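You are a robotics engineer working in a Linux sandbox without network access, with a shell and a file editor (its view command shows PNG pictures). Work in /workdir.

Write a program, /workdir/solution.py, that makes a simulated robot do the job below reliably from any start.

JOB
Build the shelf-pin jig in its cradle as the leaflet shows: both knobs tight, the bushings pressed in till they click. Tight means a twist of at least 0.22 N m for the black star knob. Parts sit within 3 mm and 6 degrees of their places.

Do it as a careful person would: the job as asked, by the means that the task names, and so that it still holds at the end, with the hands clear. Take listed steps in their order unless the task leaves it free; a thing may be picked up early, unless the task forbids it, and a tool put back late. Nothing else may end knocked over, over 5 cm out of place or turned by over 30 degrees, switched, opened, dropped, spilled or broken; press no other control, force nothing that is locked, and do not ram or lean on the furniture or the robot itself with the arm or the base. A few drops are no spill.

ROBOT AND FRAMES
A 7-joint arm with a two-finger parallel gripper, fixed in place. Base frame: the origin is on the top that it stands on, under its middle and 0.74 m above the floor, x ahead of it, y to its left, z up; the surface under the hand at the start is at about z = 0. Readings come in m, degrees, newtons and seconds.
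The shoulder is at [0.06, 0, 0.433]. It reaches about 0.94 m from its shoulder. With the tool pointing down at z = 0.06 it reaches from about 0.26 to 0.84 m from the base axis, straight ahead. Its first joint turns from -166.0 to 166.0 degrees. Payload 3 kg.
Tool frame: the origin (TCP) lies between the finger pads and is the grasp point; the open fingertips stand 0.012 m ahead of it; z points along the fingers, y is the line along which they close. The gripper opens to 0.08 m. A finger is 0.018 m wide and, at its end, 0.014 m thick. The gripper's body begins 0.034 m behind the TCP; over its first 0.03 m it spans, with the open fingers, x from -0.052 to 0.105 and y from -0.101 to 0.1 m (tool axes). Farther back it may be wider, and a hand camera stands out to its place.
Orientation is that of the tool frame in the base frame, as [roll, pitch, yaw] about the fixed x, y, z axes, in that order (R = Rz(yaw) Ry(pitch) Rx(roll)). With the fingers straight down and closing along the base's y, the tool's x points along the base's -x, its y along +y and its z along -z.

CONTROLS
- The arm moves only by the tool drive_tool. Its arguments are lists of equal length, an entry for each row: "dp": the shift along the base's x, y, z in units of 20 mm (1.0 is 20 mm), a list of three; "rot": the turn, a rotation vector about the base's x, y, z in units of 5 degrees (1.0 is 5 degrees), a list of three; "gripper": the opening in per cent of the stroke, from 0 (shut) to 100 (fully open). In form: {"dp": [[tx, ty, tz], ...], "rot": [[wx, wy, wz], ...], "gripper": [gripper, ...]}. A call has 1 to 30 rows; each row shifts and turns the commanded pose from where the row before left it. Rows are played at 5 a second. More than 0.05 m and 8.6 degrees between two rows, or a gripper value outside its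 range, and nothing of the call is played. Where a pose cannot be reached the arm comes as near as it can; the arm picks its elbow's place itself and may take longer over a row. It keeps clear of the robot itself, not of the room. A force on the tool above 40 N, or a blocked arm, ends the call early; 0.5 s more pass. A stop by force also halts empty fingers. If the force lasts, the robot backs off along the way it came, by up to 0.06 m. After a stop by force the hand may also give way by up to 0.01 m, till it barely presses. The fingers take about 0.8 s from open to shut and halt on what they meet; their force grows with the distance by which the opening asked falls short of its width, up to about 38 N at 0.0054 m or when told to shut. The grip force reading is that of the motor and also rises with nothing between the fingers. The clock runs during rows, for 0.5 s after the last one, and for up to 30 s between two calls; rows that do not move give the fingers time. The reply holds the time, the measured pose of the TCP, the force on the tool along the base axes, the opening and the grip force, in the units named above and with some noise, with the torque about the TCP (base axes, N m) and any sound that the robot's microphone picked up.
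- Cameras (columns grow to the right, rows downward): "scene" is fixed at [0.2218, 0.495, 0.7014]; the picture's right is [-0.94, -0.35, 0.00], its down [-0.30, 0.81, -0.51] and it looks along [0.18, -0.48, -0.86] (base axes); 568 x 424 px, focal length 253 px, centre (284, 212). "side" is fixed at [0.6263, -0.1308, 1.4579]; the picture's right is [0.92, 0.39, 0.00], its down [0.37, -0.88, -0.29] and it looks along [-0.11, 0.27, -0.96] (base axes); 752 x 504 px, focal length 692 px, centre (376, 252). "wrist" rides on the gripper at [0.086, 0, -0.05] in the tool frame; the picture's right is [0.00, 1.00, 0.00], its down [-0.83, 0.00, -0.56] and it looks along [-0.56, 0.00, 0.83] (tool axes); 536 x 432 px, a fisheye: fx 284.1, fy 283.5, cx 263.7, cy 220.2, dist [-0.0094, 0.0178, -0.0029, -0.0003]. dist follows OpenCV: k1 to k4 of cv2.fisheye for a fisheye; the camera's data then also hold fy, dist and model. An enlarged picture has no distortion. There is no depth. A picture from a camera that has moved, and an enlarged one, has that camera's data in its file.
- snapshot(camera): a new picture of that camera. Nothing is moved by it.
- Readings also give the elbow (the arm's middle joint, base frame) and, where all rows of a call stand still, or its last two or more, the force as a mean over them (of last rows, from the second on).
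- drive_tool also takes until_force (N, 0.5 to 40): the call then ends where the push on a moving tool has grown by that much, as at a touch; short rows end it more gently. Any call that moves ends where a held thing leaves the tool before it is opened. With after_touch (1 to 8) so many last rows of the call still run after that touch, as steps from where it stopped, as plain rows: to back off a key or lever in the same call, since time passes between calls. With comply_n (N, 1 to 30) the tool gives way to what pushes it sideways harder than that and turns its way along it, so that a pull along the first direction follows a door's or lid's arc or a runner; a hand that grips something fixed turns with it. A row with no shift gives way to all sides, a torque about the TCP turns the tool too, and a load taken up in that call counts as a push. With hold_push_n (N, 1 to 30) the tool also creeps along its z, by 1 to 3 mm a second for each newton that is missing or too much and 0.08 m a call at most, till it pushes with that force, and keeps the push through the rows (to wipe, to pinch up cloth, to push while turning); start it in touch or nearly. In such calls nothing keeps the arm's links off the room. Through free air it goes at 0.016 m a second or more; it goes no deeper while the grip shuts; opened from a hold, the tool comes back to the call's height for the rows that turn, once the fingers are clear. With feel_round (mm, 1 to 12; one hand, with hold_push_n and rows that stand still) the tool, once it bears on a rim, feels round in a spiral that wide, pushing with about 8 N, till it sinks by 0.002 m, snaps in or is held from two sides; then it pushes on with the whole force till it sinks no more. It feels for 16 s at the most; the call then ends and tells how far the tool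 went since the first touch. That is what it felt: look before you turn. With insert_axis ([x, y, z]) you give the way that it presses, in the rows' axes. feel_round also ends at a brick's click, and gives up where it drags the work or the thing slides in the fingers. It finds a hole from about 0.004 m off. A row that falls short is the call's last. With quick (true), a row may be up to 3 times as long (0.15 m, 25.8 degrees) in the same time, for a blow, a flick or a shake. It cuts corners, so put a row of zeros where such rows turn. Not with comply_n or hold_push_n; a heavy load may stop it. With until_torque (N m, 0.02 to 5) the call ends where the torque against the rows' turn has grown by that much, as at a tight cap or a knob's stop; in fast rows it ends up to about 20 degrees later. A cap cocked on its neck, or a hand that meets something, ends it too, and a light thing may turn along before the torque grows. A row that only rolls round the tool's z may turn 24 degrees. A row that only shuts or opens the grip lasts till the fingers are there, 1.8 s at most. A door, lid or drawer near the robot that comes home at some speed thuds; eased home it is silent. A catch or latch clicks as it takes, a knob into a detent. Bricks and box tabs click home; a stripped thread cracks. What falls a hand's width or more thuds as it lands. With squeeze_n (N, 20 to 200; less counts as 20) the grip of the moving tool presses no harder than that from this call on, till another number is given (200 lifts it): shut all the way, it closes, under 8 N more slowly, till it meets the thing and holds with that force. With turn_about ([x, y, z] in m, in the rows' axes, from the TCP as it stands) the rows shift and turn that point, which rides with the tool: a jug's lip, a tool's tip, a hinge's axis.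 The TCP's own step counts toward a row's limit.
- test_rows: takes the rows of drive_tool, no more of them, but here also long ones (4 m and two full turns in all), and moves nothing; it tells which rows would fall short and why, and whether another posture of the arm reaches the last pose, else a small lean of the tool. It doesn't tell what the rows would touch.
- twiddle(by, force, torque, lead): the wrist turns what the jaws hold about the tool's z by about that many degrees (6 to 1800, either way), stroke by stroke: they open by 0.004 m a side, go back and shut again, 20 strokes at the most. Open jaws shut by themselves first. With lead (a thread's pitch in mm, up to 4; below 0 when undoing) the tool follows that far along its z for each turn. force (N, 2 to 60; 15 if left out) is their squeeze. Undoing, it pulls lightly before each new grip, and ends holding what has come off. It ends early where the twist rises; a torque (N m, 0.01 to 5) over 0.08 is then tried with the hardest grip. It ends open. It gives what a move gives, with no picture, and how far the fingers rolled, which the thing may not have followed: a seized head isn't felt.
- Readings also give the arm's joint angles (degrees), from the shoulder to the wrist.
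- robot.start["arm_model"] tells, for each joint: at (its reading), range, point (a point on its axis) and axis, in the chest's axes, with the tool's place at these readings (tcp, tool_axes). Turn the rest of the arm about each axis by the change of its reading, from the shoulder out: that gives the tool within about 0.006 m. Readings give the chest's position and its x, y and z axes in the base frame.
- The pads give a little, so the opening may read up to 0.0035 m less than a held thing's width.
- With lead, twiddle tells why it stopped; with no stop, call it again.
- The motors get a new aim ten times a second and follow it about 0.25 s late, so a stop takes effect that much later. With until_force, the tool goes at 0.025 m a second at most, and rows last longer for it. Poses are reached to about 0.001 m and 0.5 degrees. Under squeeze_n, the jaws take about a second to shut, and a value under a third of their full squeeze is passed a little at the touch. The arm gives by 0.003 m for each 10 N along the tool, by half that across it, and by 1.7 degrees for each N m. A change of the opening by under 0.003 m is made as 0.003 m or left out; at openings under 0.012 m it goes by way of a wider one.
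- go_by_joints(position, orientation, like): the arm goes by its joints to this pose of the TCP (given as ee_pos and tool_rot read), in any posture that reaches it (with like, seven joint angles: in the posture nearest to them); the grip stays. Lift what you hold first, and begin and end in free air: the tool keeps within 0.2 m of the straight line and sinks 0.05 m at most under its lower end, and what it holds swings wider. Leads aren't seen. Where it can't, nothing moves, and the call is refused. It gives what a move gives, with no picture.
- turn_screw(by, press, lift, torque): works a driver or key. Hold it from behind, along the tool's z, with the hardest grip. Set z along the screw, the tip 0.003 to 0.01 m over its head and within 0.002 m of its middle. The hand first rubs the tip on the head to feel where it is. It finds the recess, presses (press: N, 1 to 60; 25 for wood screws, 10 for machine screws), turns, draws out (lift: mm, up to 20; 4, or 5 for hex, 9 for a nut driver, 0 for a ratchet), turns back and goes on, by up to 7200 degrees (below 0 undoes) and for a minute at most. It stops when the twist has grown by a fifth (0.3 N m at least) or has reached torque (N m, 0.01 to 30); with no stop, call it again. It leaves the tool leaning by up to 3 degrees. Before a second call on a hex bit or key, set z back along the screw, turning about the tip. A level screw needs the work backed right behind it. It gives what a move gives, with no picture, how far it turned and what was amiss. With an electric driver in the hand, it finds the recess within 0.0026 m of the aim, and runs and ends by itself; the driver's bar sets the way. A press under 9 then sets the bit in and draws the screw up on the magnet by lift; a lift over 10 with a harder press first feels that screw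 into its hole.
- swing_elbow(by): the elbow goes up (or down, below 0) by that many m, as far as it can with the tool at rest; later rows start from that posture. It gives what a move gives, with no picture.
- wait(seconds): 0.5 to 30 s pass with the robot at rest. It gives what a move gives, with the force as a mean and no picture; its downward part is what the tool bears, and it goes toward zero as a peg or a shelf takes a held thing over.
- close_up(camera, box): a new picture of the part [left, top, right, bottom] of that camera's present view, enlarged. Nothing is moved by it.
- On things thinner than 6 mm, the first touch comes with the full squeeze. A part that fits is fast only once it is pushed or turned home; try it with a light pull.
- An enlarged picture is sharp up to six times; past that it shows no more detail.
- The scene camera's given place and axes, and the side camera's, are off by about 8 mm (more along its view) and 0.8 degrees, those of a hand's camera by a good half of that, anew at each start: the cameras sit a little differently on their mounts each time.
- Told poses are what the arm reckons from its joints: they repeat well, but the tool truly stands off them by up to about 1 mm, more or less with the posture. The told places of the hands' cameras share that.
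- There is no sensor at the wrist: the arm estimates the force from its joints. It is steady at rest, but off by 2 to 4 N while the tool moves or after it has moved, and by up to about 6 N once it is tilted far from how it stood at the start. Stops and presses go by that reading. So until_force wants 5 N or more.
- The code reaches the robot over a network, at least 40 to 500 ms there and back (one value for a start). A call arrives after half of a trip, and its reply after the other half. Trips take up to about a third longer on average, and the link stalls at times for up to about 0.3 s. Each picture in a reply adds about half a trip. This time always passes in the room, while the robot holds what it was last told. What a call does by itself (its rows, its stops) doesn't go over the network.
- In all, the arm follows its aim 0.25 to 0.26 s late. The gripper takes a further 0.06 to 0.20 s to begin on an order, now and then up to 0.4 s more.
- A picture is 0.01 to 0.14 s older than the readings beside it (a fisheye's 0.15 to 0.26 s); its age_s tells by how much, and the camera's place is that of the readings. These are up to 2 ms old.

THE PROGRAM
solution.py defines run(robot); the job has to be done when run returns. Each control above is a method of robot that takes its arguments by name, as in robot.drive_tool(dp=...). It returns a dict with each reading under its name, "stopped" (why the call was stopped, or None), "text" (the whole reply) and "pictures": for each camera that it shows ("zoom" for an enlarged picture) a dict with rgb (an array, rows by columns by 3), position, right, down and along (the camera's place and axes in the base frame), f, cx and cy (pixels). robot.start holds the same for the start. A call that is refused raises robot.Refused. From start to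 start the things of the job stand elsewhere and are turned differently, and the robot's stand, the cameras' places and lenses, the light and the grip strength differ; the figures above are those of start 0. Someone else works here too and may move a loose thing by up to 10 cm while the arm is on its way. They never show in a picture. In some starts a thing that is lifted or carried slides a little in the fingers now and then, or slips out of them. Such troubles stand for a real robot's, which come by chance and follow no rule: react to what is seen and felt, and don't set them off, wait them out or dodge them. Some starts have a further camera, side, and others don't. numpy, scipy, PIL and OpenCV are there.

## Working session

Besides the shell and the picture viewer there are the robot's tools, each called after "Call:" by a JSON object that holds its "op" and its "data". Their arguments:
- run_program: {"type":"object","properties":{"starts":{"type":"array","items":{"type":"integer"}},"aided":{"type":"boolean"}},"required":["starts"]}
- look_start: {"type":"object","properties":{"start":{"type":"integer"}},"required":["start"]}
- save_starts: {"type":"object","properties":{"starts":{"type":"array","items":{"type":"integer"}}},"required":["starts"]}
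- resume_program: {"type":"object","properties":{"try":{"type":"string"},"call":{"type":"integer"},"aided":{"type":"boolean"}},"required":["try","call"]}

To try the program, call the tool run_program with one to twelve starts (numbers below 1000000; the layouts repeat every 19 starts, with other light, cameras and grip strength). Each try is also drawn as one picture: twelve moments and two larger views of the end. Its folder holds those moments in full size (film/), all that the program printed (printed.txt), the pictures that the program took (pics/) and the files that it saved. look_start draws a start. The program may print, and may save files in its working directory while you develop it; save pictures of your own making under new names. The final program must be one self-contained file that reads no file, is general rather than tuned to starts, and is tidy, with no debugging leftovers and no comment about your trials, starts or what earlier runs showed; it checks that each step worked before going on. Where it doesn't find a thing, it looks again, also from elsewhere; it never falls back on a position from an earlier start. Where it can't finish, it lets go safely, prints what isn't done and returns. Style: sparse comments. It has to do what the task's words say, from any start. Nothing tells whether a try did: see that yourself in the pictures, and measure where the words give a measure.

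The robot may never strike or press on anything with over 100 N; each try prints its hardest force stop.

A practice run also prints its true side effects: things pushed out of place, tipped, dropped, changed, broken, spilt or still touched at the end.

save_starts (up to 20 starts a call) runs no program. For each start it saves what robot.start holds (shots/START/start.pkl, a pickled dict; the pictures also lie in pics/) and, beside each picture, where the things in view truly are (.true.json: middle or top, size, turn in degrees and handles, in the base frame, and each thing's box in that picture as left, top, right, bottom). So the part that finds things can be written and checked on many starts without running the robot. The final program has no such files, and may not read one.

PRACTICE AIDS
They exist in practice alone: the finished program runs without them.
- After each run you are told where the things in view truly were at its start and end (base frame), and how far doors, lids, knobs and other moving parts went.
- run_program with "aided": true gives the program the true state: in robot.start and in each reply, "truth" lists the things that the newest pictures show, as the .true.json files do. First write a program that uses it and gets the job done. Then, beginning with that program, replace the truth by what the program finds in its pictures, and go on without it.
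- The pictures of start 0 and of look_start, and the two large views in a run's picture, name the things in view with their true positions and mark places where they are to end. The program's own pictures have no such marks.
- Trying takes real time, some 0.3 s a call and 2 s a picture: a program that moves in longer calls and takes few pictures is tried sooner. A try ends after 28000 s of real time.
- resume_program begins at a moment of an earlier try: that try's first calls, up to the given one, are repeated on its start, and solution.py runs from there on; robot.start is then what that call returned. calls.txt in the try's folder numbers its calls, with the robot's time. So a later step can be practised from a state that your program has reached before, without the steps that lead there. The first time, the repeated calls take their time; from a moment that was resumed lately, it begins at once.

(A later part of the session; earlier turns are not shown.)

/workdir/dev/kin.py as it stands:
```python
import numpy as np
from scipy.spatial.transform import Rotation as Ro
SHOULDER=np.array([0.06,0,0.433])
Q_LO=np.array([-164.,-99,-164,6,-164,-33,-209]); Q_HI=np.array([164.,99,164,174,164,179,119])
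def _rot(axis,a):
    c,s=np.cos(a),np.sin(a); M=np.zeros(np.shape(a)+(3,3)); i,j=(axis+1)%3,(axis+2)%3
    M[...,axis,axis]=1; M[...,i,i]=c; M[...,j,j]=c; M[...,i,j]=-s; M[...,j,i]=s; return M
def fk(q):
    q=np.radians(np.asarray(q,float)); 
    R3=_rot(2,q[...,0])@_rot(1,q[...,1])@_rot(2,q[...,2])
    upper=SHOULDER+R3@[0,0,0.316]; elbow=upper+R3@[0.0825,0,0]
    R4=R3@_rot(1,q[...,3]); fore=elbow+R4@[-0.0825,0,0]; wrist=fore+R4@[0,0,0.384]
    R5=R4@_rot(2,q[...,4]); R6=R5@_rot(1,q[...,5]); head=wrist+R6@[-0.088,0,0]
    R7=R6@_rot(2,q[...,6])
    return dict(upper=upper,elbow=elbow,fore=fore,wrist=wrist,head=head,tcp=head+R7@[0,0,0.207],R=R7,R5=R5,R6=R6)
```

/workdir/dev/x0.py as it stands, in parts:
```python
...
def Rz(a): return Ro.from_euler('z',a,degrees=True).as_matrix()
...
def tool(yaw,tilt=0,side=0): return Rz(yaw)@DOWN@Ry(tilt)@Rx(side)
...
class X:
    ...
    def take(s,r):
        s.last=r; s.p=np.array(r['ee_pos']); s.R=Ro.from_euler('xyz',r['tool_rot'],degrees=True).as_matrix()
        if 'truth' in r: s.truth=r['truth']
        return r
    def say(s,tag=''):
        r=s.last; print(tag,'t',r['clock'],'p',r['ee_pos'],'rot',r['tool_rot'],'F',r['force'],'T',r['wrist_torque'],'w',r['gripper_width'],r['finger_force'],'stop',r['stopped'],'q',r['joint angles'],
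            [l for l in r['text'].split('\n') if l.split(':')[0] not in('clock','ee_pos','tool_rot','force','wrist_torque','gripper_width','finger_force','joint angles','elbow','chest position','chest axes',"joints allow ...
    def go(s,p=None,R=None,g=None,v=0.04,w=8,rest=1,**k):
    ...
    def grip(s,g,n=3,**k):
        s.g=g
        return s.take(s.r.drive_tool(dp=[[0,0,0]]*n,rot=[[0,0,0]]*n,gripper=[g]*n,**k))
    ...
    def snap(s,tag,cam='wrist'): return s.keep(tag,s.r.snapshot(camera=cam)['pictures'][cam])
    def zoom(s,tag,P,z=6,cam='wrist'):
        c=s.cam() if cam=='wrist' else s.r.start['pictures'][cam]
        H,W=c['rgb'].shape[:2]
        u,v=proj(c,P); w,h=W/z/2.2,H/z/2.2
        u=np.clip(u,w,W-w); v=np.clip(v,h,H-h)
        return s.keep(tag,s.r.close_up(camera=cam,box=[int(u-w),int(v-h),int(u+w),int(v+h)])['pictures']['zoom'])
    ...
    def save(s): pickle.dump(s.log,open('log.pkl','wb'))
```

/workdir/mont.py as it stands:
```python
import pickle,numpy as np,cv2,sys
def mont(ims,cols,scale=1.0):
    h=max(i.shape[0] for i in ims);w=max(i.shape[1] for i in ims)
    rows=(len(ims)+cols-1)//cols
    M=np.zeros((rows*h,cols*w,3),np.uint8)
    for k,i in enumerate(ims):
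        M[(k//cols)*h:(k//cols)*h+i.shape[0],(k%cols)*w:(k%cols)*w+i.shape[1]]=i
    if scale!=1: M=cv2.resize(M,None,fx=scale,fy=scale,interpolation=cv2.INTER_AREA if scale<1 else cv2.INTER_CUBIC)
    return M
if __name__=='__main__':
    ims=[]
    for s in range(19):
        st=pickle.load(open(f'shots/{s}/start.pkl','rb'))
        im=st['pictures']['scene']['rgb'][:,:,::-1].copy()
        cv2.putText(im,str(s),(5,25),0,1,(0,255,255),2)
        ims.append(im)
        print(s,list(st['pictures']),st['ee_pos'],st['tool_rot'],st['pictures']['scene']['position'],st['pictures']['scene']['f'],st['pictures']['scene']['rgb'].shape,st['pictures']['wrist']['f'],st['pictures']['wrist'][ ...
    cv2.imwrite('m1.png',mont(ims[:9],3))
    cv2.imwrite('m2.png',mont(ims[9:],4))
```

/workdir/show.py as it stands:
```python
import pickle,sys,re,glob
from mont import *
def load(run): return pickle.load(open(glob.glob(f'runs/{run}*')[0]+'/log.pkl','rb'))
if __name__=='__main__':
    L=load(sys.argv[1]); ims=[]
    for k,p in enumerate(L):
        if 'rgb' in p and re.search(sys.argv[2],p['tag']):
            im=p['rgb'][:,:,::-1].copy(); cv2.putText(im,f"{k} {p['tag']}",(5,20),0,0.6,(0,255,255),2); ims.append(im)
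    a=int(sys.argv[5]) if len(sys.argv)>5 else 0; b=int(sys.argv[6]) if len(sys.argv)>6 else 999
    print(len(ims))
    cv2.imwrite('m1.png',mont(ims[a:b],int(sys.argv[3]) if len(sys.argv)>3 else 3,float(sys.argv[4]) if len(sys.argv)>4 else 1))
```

View /workdir/m1.png

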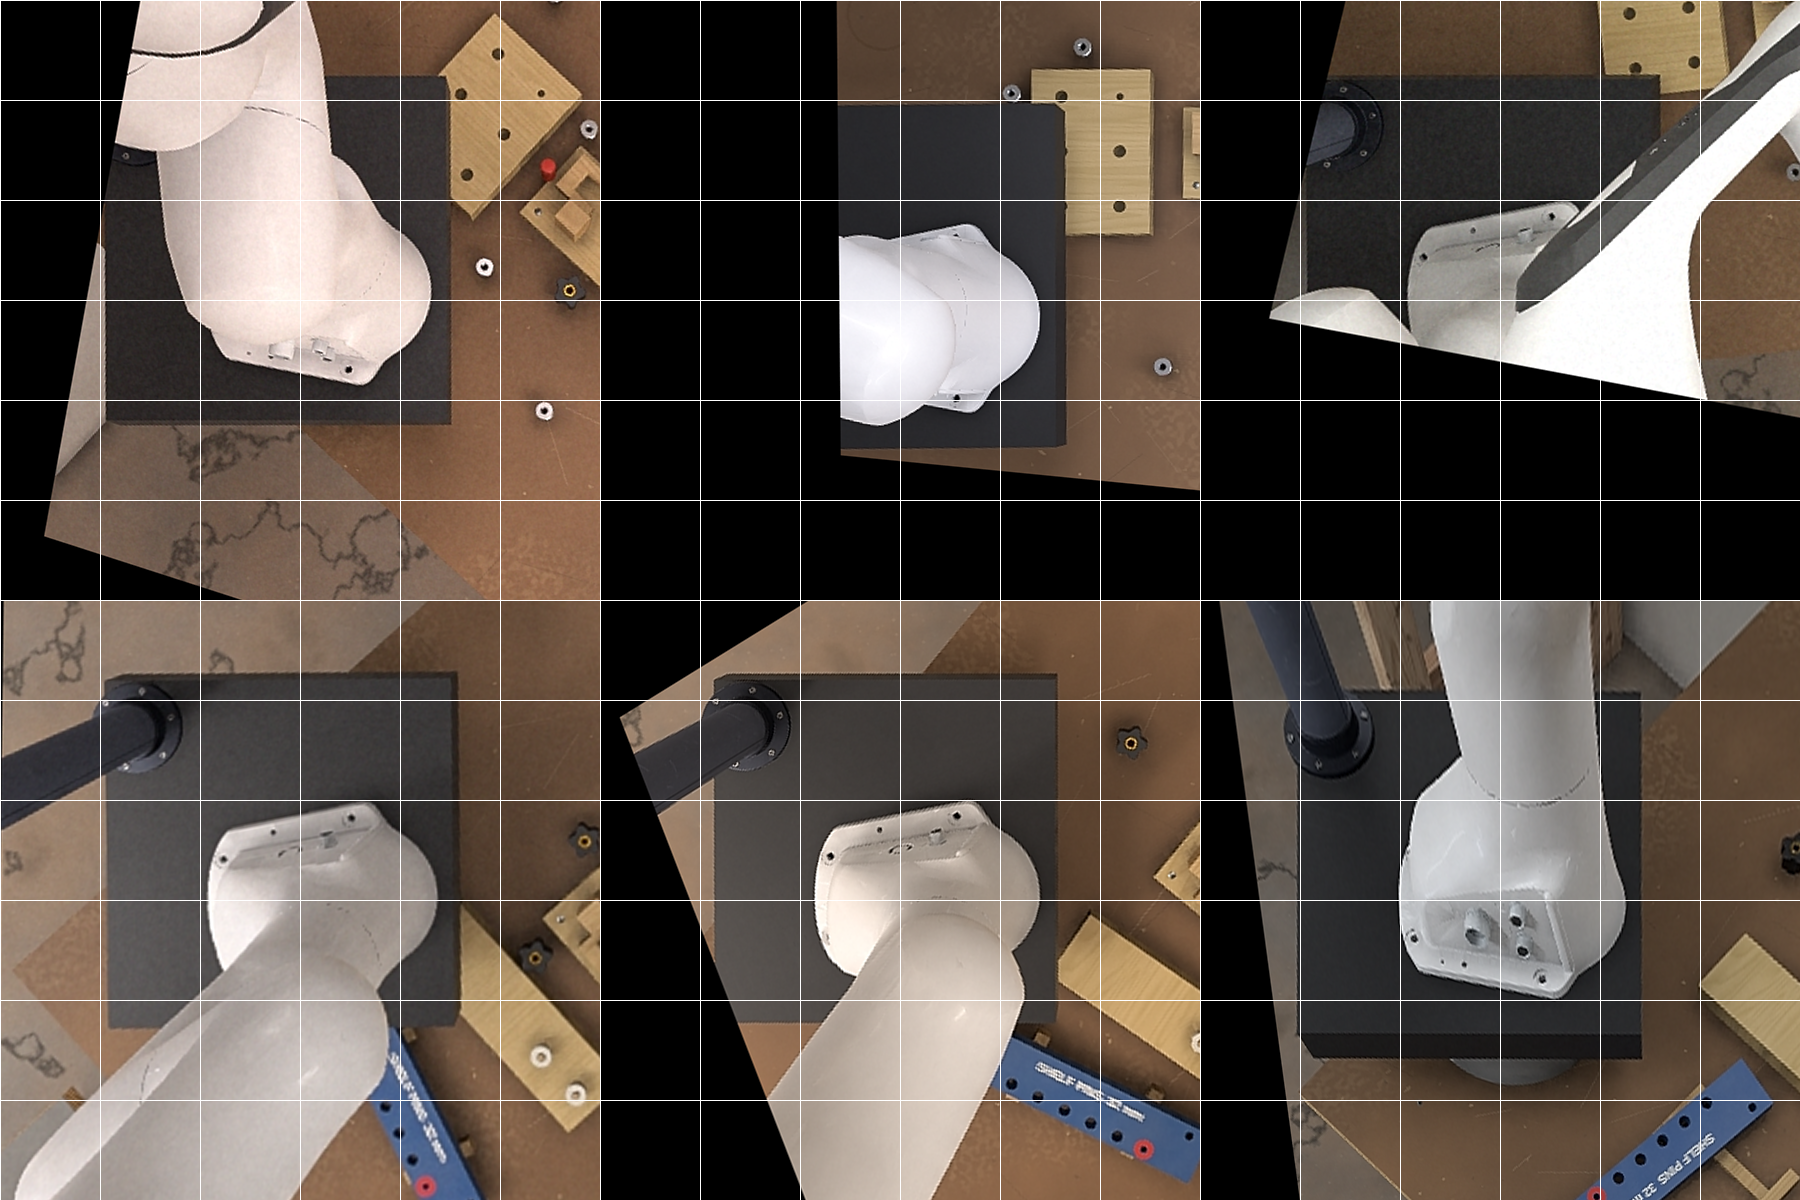

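```bash
cd /workdir; cat >> dev/kin.py <<'E'
def ik(p,R,step=2.0):
    q7=np.radians(np.arange(Q_LO[6]+1,Q_HI[6],step))
    R6=R@_rot(2,-q7); v=SHOULDER-(p-R[:,2]*0.207+R6[:,:,0]*0.088)
    la,lb=np.hypot(0.316,0.0825),np.hypot(0.384,0.0825)
    c=((v*v).sum(1)-la*la-lb*lb)/(2*la*lb)
    q4=np.arccos(np.clip(c,-1,1))+np.arctan2(0.0825,0.316)+np.arctan2(0.0825,0.384)
    u=_rot(1,-q4)@[-0.0825,0,-0.316]-[-0.0825,0,0.384]
    v6=np.einsum('nij,ni->nj',R6,v); s5=-v6[:,1]/u[:,0]
    ok=(abs(c)<1)&(abs(s5)<1); q7,R6,q4,u,v6,s5=(a[ok] for a in(q7,R6,q4,u,v6,s5))
    out=[]
    for q5 in(np.arcsin(s5),np.pi-np.arcsin(s5)):
        q6=np.arctan2(u[:,0]*np.cos(q5),u[:,2])-np.arctan2(v6[:,0],v6[:,2])
        R3=R6@_rot(1,-q6)@_rot(2,-q5)@_rot(1,-q4)
        for s in(1,-1):
            out.append(np.stack([np.arctan2(s*R3[:,1,2],s*R3[:,0,2]),s*np.arccos(np.clip(R3[:,2,2],-1,1)),np.arctan2(s*R3[:,2,1],-s*R3[:,2,0]),q4,q5,q6,q7],1))
    q=np.degrees(np.concatenate(out)); mid=(Q_LO+Q_HI)/2; q=(q-mid+180)%360-180+mid
    return q[((q>Q_LO)&(q<Q_HI)).all(1)]
def posture(p,R):
    q=ik(np.asarray(p,float),R)
    if not len(q): return None
    m=np.minimum(q-Q_LO,Q_HI-q)
    cost=(np.maximum(0,15-m)**2).sum(1)/20+(q[:,2]/40)**2+(q[:,4]/60)**2
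    return q[np.argmin(cost)]
E
cat >> dev/x0.py <<'E'
    def jgo(s,p,R):
        q=posture(p,R)
        if q is None: print('no ik',p); return False
        try: s.take(s.r.go_by_joints(position=[float(a) for a in p],orientation=Ro.from_matrix(R).as_euler('xyz',degrees=True).tolist(),like=q.tolist()))
        except s.r.Refused as e: print('refused',p,np.round(q),e); return False
        print('   like',np.round(q),'got',s.last['joint angles'],s.last['clock'])
        return True
    def jview(s,P,R,dist,off=0):
        a=s.cR@np.array([0,np.sin(np.radians(off)),np.cos(np.radians(off))])
        p=np.array(P)-R@(s.cp+a*dist)
        if s.p[2]<0.15: s.go([s.p[0],s.p[1],0.15])
        if not s.jgo([p[0],p[1],max(p[2],0.15)],R): return False
        s.go(p,R,rest=3); return True
E
cat > dev/e1.py <<'E'
def run(robot):
    x=X(robot)
    C=np.array([0.44,0.26,0.012])
    for yaw,tilt,d in ((0,0,0.3),(0,-20,0.3),(90,0,0.3),(180,0,0.3),(90,-25,0.25),(-60,-25,0.3),(-60,0,0.3),(0,15,0.35)):
        if x.jview(C,tool(yaw,tilt),d,-10): x.say(f'{yaw} {tilt}'); x.snap(f'cal{yaw}_{tilt}'); x.zoom(f'calz{yaw}_{tilt}',C,2)
    for name,P in (('cr1',[0.56,0.27,0.02]),('cr0',[0.29,0.26,0.02]),('knob',[0.446,0.266,0.023]),('pin',[0.418,0.398,0.018]),('bush',[0.358,0.378,0.011]),('wash',[0.669,0.338,0.029]),('fence',[0.60,0.128,0.035])):
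        for yaw,off in ((0,-28),(0,22),(-80,22)):
            if name=='cr0' and yaw==0 and off>0: yaw=180
            if name in('pin','bush') and off>0 and yaw<0: yaw=170
            if x.jview(P,tool(yaw),0.16 if off<0 else 0.16,off): x.say(name); x.zoom(f'{name}_{yaw}_{off}',P,1.7 if name[:2]=='cr' else 4)
    for P in ([0.82,0.26,0.024],[0.79,0.35,0.024],[0.765,0.45,0.024]):
        if x.jview(P,tool(15,-20),0.22,-5): x.say('plate'); x.zoom('plate',P,2)
    for yaw,tilt in ((20,0),(-70,0),(110,0)):
        x.jgo([0.3,0.3,0.38],tool(yaw,tilt)); x.grip(100); x.zoom(f'hand{yaw}',x.p+[0,0,0.07],1.1,'scene')
    for yaw,tilt,side in ((20,-90,0),(20,-90,1),(20,-90,2)):
        R=tool(20,-90)@Rz(90*side)
        if x.jgo([0.65,0.2,0.45],R): x.grip(100); x.zoom('handt',x.p+x.R@[0,0,-0.1],2.5,'side')
    x.save()
E
cat dev/kin.py dev/x0.py dev/e1.py > solution.py; python3 -c "
from solution import *
import time;t=time.time()
R=tool(30,-20);p=np.array([0.4,0.2,0.1]);q=ik(p,R);print(time.time()-t,len(q),abs(fk(q)['tcp']-p).max(),abs(fk(q)['R']-R).max(),posture(p,R))"
```

```text
0.0017426013946533203 191 6.106226635438361e-16 1.4267818050003514e-15 [  81.25125947   34.89692345  -35.5412407   142.95477612  134.83836492
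   16.17341651 -110.        ]
```

Call:
{"op": "run_program", "data": {"starts": [0]}}

```text
start 0: the program ran to its end; ended at 219 s after 136 calls; force stops 0; side effects: none; picture: runs/006_start0/film.png
truly, at the start (base frame, m): studded maple fence middle [0.487, 0.087, 0.027], turned 20.0 degrees; blue guide plate middle [0.792, 0.352, 0.018], turned 105.0 degrees; red index pin middle [0.418, 0.398, 0.018], turned 23.0 degrees; white nylon washer middle [0.669, 0.338, 0.029], turned 1.0 degrees; white nylon washer middle [0.668, 0.393, 0.029], turned 1.0 degrees; steel drill bushing middle [0.305, 0.406, 0.011], turned 129.0 degrees; steel drill bushing middle [0.105, 0.466, 0.011], turned 149.0 degrees; steel drill bushing middle [0.358, 0.378, 0.011], turned 142.0 degrees; steel drill bushing middle [0.255, 0.406, 0.011], turned 55.0 degrees; steel drill bushing middle [0.304, 0.328, 0.011], turned -171.0 degrees; black star knob middle [0.591, 0.342, 0.011], turned -143.0 degrees; black star knob middle [0.446, 0.266, 0.023], turned 78.0 degrees
truly, at the end (base frame, m): studded maple fence middle [0.487, 0.087, 0.027], turned 20.0 degrees; blue guide plate middle [0.792, 0.352, 0.018], turned 105.0 degrees; red index pin middle [0.418, 0.398, 0.018], turned 23.0 degrees; white nylon washer middle [0.669, 0.338, 0.029], turned 1.0 degrees; white nylon washer middle [0.668, 0.393, 0.029], turned 1.0 degrees; steel drill bushing middle [0.305, 0.406, 0.011], turned 129.0 degrees; steel drill bushing middle [0.105, 0.466, 0.011], turned 149.0 degrees; steel drill bushing middle [0.358, 0.378, 0.011], turned 142.0 degrees; steel drill bushing middle [0.255, 0.406, 0.011], turned 55.0 degrees; steel drill bushing middle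 [0.304, 0.328, 0.011], turned -171.0 degrees; black star knob middle [0.591, 0.342, 0.011], turned -143.0 degrees; black star knob middle [0.446, 0.266, 0.023], turned 78.0 degrees; bushing holder middle [0.155, 0.266, 0.009], turned 1.0 degrees; jig leaflet middle [0.477, 0.582, 0.133], turned 8.0 degrees
[ 44.  51. -14.  85.  16.  46. 104.] got [45.2, 51.5, -15.5, 84.8, 17.0, 46.0, 103.6] 167.6
wash t 169.5 p [0.659, 0.3825, 0.0673] rot [180.0, -0.1, 99.9] F [-0.6, 1.7, -0.1] T [-0.07, 0.21, 0.08] w 0.08 0.0 stop None q [43.4, 61.4, -13.4, 79.9, 18.3, 40.8, 103.0] ['mean force: [-0.55, 1.9, -0.2]']
   like [ 11.  37.   0. 110.  -0.  33.  12.] got [11.7, 37.1, 0.0, 110.0, 0.2, 32.9, 11.2] 174.6
fence t 176.2 p [0.6693, 0.127, 0.1432] rot [179.9, 0.0, 179.7] F [-1.4, 0.8, -0.1] T [-0.27, -0.07, 0.19] w 0.08 0.1 stop None q [11.9, 38.1, -0.2, 109.7, 0.3, 32.3, 11.9] ['mean force: [-1.28, 0.74, -0.1]']
   like [ 15.  25.  -0. 134.   0.  21.  14.] got [14.2, 24.6, 0.2, 134.5, 0.0, 20.6, 14.2] 179.4
fence t 181.2 p [0.5536, 0.1261, 0.0737] rot [-180.0, -0.2, -179.9] F [-0.4, 0.7, 2.2] T [-0.07, 0.06, 0.18] w 0.08 0.0 stop None q [14.2, 36.8, 0.1, 130.1, 0.0, 13.3, 14.2] ['mean force: [-0.35, 0.85, 2.02]']
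   like [ 18.  30.  -0. 124.   0.  26.  98.] got [19.5, 29.7, -1.3, 124.5, 1.5, 25.8, 97.1] 185.9
fence t 187.6 p [0.5912, 0.1729, 0.0736] rot [180.0, 0.0, 100.0] F [-0.7, 1.1, -2.2] T [-0.37, -0.05, 0.03] w 0.08 0.0 stop None q [19.4, 40.9, -1.1, 120.4, 2.3, 18.7, 96.4] ['mean force: [-0.46, 1.15, -2.26]']
   like [21. 49. -2. 96. -1. 16.  6.] got [20.1, 48.8, -1.2, 95.6, -2.1, 15.7, 6.4] 192.5
plate t 194.1 p [0.7544, 0.2407, 0.1499] rot [179.8, 20.0, -165.2] F [-1.5, 0.5, -0.7] T [-0.32, -0.13, 0.13] w 0.08 0.1 stop None q [20.2, 48.7, -1.2, 95.9, -2.0, 15.5, 6.6] ['mean force: [-1.54, 0.52, -0.65]']
   like [29. 50. -3. 93. -6. 17. 18.] got [29.5, 49.9, -3.4, 93.3, -5.7, 17.4, 18.1] 196.9
plate t 198.4 p [0.7248, 0.3309, 0.1499] rot [179.8, 20.0, -165.2] F [-0.2, -0.2, 0.0] T [-0.08, -0.08, 0.03] w 0.08 0.0 stop None q [29.3, 49.9, -3.3, 93.4, -5.7, 17.3, 18.0] ['mean force: [-0.21, -0.23, -0.01]']
   like [38. 55. -5. 84. -8. 23. 28.] got [39.2, 54.6, -5.9, 83.9, -6.0, 23.2, 26.9] 201.2
plate t 202.8 p [0.6999, 0.4308, 0.15] rot [179.8, 20.0, -165.2] F [-0.9, 0.4, -2.4] T [-0.14, -0.18, 0.07] w 0.08 0.0 stop None q [39.1, 54.6, -5.8, 83.9, -6.0, 23.0, 26.8] ['mean force: [-0.97, 0.3, -2.29]']
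   like [ 53. -25.  -2. 152.  -1.  53.  32.] got [50.7, -25.1, 0.6, 152.6, 0.2, 52.3, 31.3] 206.4
   like [ 14. -31.  37. 152.  22.  56. 104.] got [13.7, -31.1, 37.1, 151.6, 21.9, 56.2, 104.2] 210.9
   like [ 53. -25.  -2. 152.  -1.  53. -58.] got [51.0, -25.2, 0.5, 152.5, 0.2, 52.5, -58.8] 217.4
no ik [0.65, 0.2, 0.45]
no ik [0.65, 0.2, 0.45]
no ik [0.65, 0.2, 0.45]
```

```bash
cd /workdir; cut -c1-210 runs/006_start0/printed.txt | grep -v ' t ' | head -50
```

```text
   like [ 54.   2. -17. 151.   1.  27.  36.] got [40.5, 2.1, -3.5, 150.8, 0.0, 27.2, 36.8] 2.4
   like [ 66.  14.  -1. 145. 123. -21. -62.] got [63.4, 14.2, 1.3, 145.2, 121.4, -21.7, -60.3] 8.6
   like [ 34.   4.  -4. 149.   1.  28. -60.] got [40.0, 3.6, -9.4, 148.8, 1.5, 27.4, -60.7] 14.7
   like [  33.   10.   -1.  139.    0.   31. -148.] got [31.3, 10.0, 0.8, 139.1, 0.2, 30.9, -148.2] 20.1
   like [  23.   13.    1.  149.   73.   24. -136.] got [23.8, 13.5, -0.3, 148.6, 73.2, 24.2, -136.0] 25.2
   like [120.  40. -62. 132.  20.  42. 104.] got [119.9, 39.7, -61.6, 132.4, 19.7, 41.9, 104.1] 34.1
   like [ 44.   6.  -5. 145.   1.  29.  98.] got [45.8, 6.2, -6.8, 144.8, 1.6, 28.9, 97.8] 39.6
   like [ 37.   6.  -7. 132.  10.  55.  24.] got [35.3, 6.0, -4.6, 132.2, 10.0, 55.3, 23.9] 44.9
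   like [ 24.  38.   1. 108.  -1.  34.  26.] got [24.1, 38.2, 1.2, 108.0, -1.6, 34.1, 26.4] 49.1
   like [ 31.  26.  -1. 131.   1.  23.  30.] got [31.3, 26.4, -0.6, 131.1, 1.0, 22.1, 29.9] 53.9
   like [ 45.  33. -11. 119.  13.  29. 104.] got [44.9, 33.3, -11.5, 118.6, 13.0, 29.5, 103.8] 60.5
   like [ 42.  14.  -1. 156.   1.  10.  40.] got [41.3, 14.0, -0.4, 155.5, 0.2, 10.7, 40.6] 66.9
   like [  43.   13.    1.  158.   -1.    9. -136.] got [43.7, 12.8, -0.2, 158.0, 0.0, 9.2, -136.5] 75.1
   like [ 96.  16. -33. 156.  42.  13. 104.] got [96.8, 16.3, -33.1, 156.2, 41.0, 13.3, 104.3] 85.7
   like [ 30.  26.  -0. 131.   0.  23.  30.] got [30.8, 26.4, -0.6, 131.0, 0.9, 22.6, 29.2] 92.4
   like [ 38.  17.   0. 149.  -0.  14.  38.] got [38.1, 17.0, -0.2, 149.5, 0.0, 13.2, 37.8] 97.0
   like [ 61.  24. -19. 138.  22.  21. 104.] got [59.9, 24.0, -17.3, 137.7, 20.4, 20.7, 104.7] 103.6
   like [ 44.  33.  -1. 119.   1.  28.  42.] got [44.6, 32.5, -1.7, 118.9, 2.5, 28.7, 40.8] 109.9
   like [ 52.  24.   0. 135.  -0.  21.  52.] got [53.4, 24.0, -1.4, 135.4, 1.2, 20.6, 51.1] 114.5
   like [  44.   30.   -0.  123.    0.   26. -126.] got [41.2, 30.3, 2.6, 123.6, -3.0, 26.1, -123.9] 123.5
   like [ 45.  26.   0. 131.  -0.  23.  46.] got [45.4, 26.3, 0.3, 131.1, -0.3, 22.5, 45.9] 132.4
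   like [ 57.  19.  -0. 145.   0.  16.  56.] got [54.6, 19.2, 1.2, 145.1, -1.3, 15.8, 56.9] 137.7
   like [  46.   24.    1.  135.   -1.   21. -122.] got [43.7, 24.4, 3.1, 134.8, -3.2, 21.0, -120.5] 147.4
   like [27. 59. -1. 68.  1. 53. 26.] got [27.3, 59.5, -1.4, 67.6, 1.5, 53.2, 25.6] 155.8
   like [ 32.  42.  -1. 102.   1.  37.  30.] got [31.8, 41.5, -1.0, 101.7, 1.1, 36.6, 30.0] 160.9
   like [ 44.  51. -14.  85.  16.  46. 104.] got [45.2, 51.5, -15.5, 84.8, 17.0, 46.0, 103.6] 167.6
   like [ 11.  37.   0. 110.  -0.  33.  12.] got [11.7, 37.1, 0.0, 110.0, 0.2, 32.9, 11.2] 174.6
   like [ 15.  25.  -0. 134.   0.  21.  14.] got [14.2, 24.6, 0.2, 134.5, 0.0, 20.6, 14.2] 179.4
   like [ 18.  30.  -0. 124.   0.  26.  98.] got [19.5, 29.7, -1.3, 124.5, 1.5, 25.8, 97.1] 185.9
   like [21. 49. -2. 96. -1. 16.  6.] got [20.1, 48.8, -1.2, 95.6, -2.1, 15.7, 6.4] 192.5
   like [29. 50. -3. 93. -6. 17. 18.] got [29.5, 49.9, -3.4, 93.3, -5.7, 17.4, 18.1] 196.9
   like [38. 55. -5. 84. -8. 23. 28.] got [39.2, 54.6, -5.9, 83.9, -6.0, 23.2, 26.9] 201.2
   like [ 53. -25.  -2. 152.  -1.  53.  32.] got [50.7, -25.1, 0.6, 152.6, 0.2, 52.3, 31.3] 206.4
   like [ 14. -31.  37. 152.  22.  56. 104.] got [13.7, -31.1, 37.1, 151.6, 21.9, 56.2, 104.2] 210.9
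   like [ 53. -25.  -2. 152.  -1.  53. -58.] got [51.0, -25.2, 0.5, 152.5, 0.2, 52.5, -58.8] 217.4
no ik [0.65, 0.2, 0.45]
no ik [0.65, 0.2, 0.45]
no ik [0.65, 0.2, 0.45]
```

```bash
cd /workdir; python3 show.py 006 '^cr|^knob' 3; cp m1.png m2.png; python3 show.py 006 '^pin|^bush|^wash' 3; cp m1.png m3.png; python3 show.py 006 '^fence|^plate|^hand' 3
```

```text
9
9
9
```

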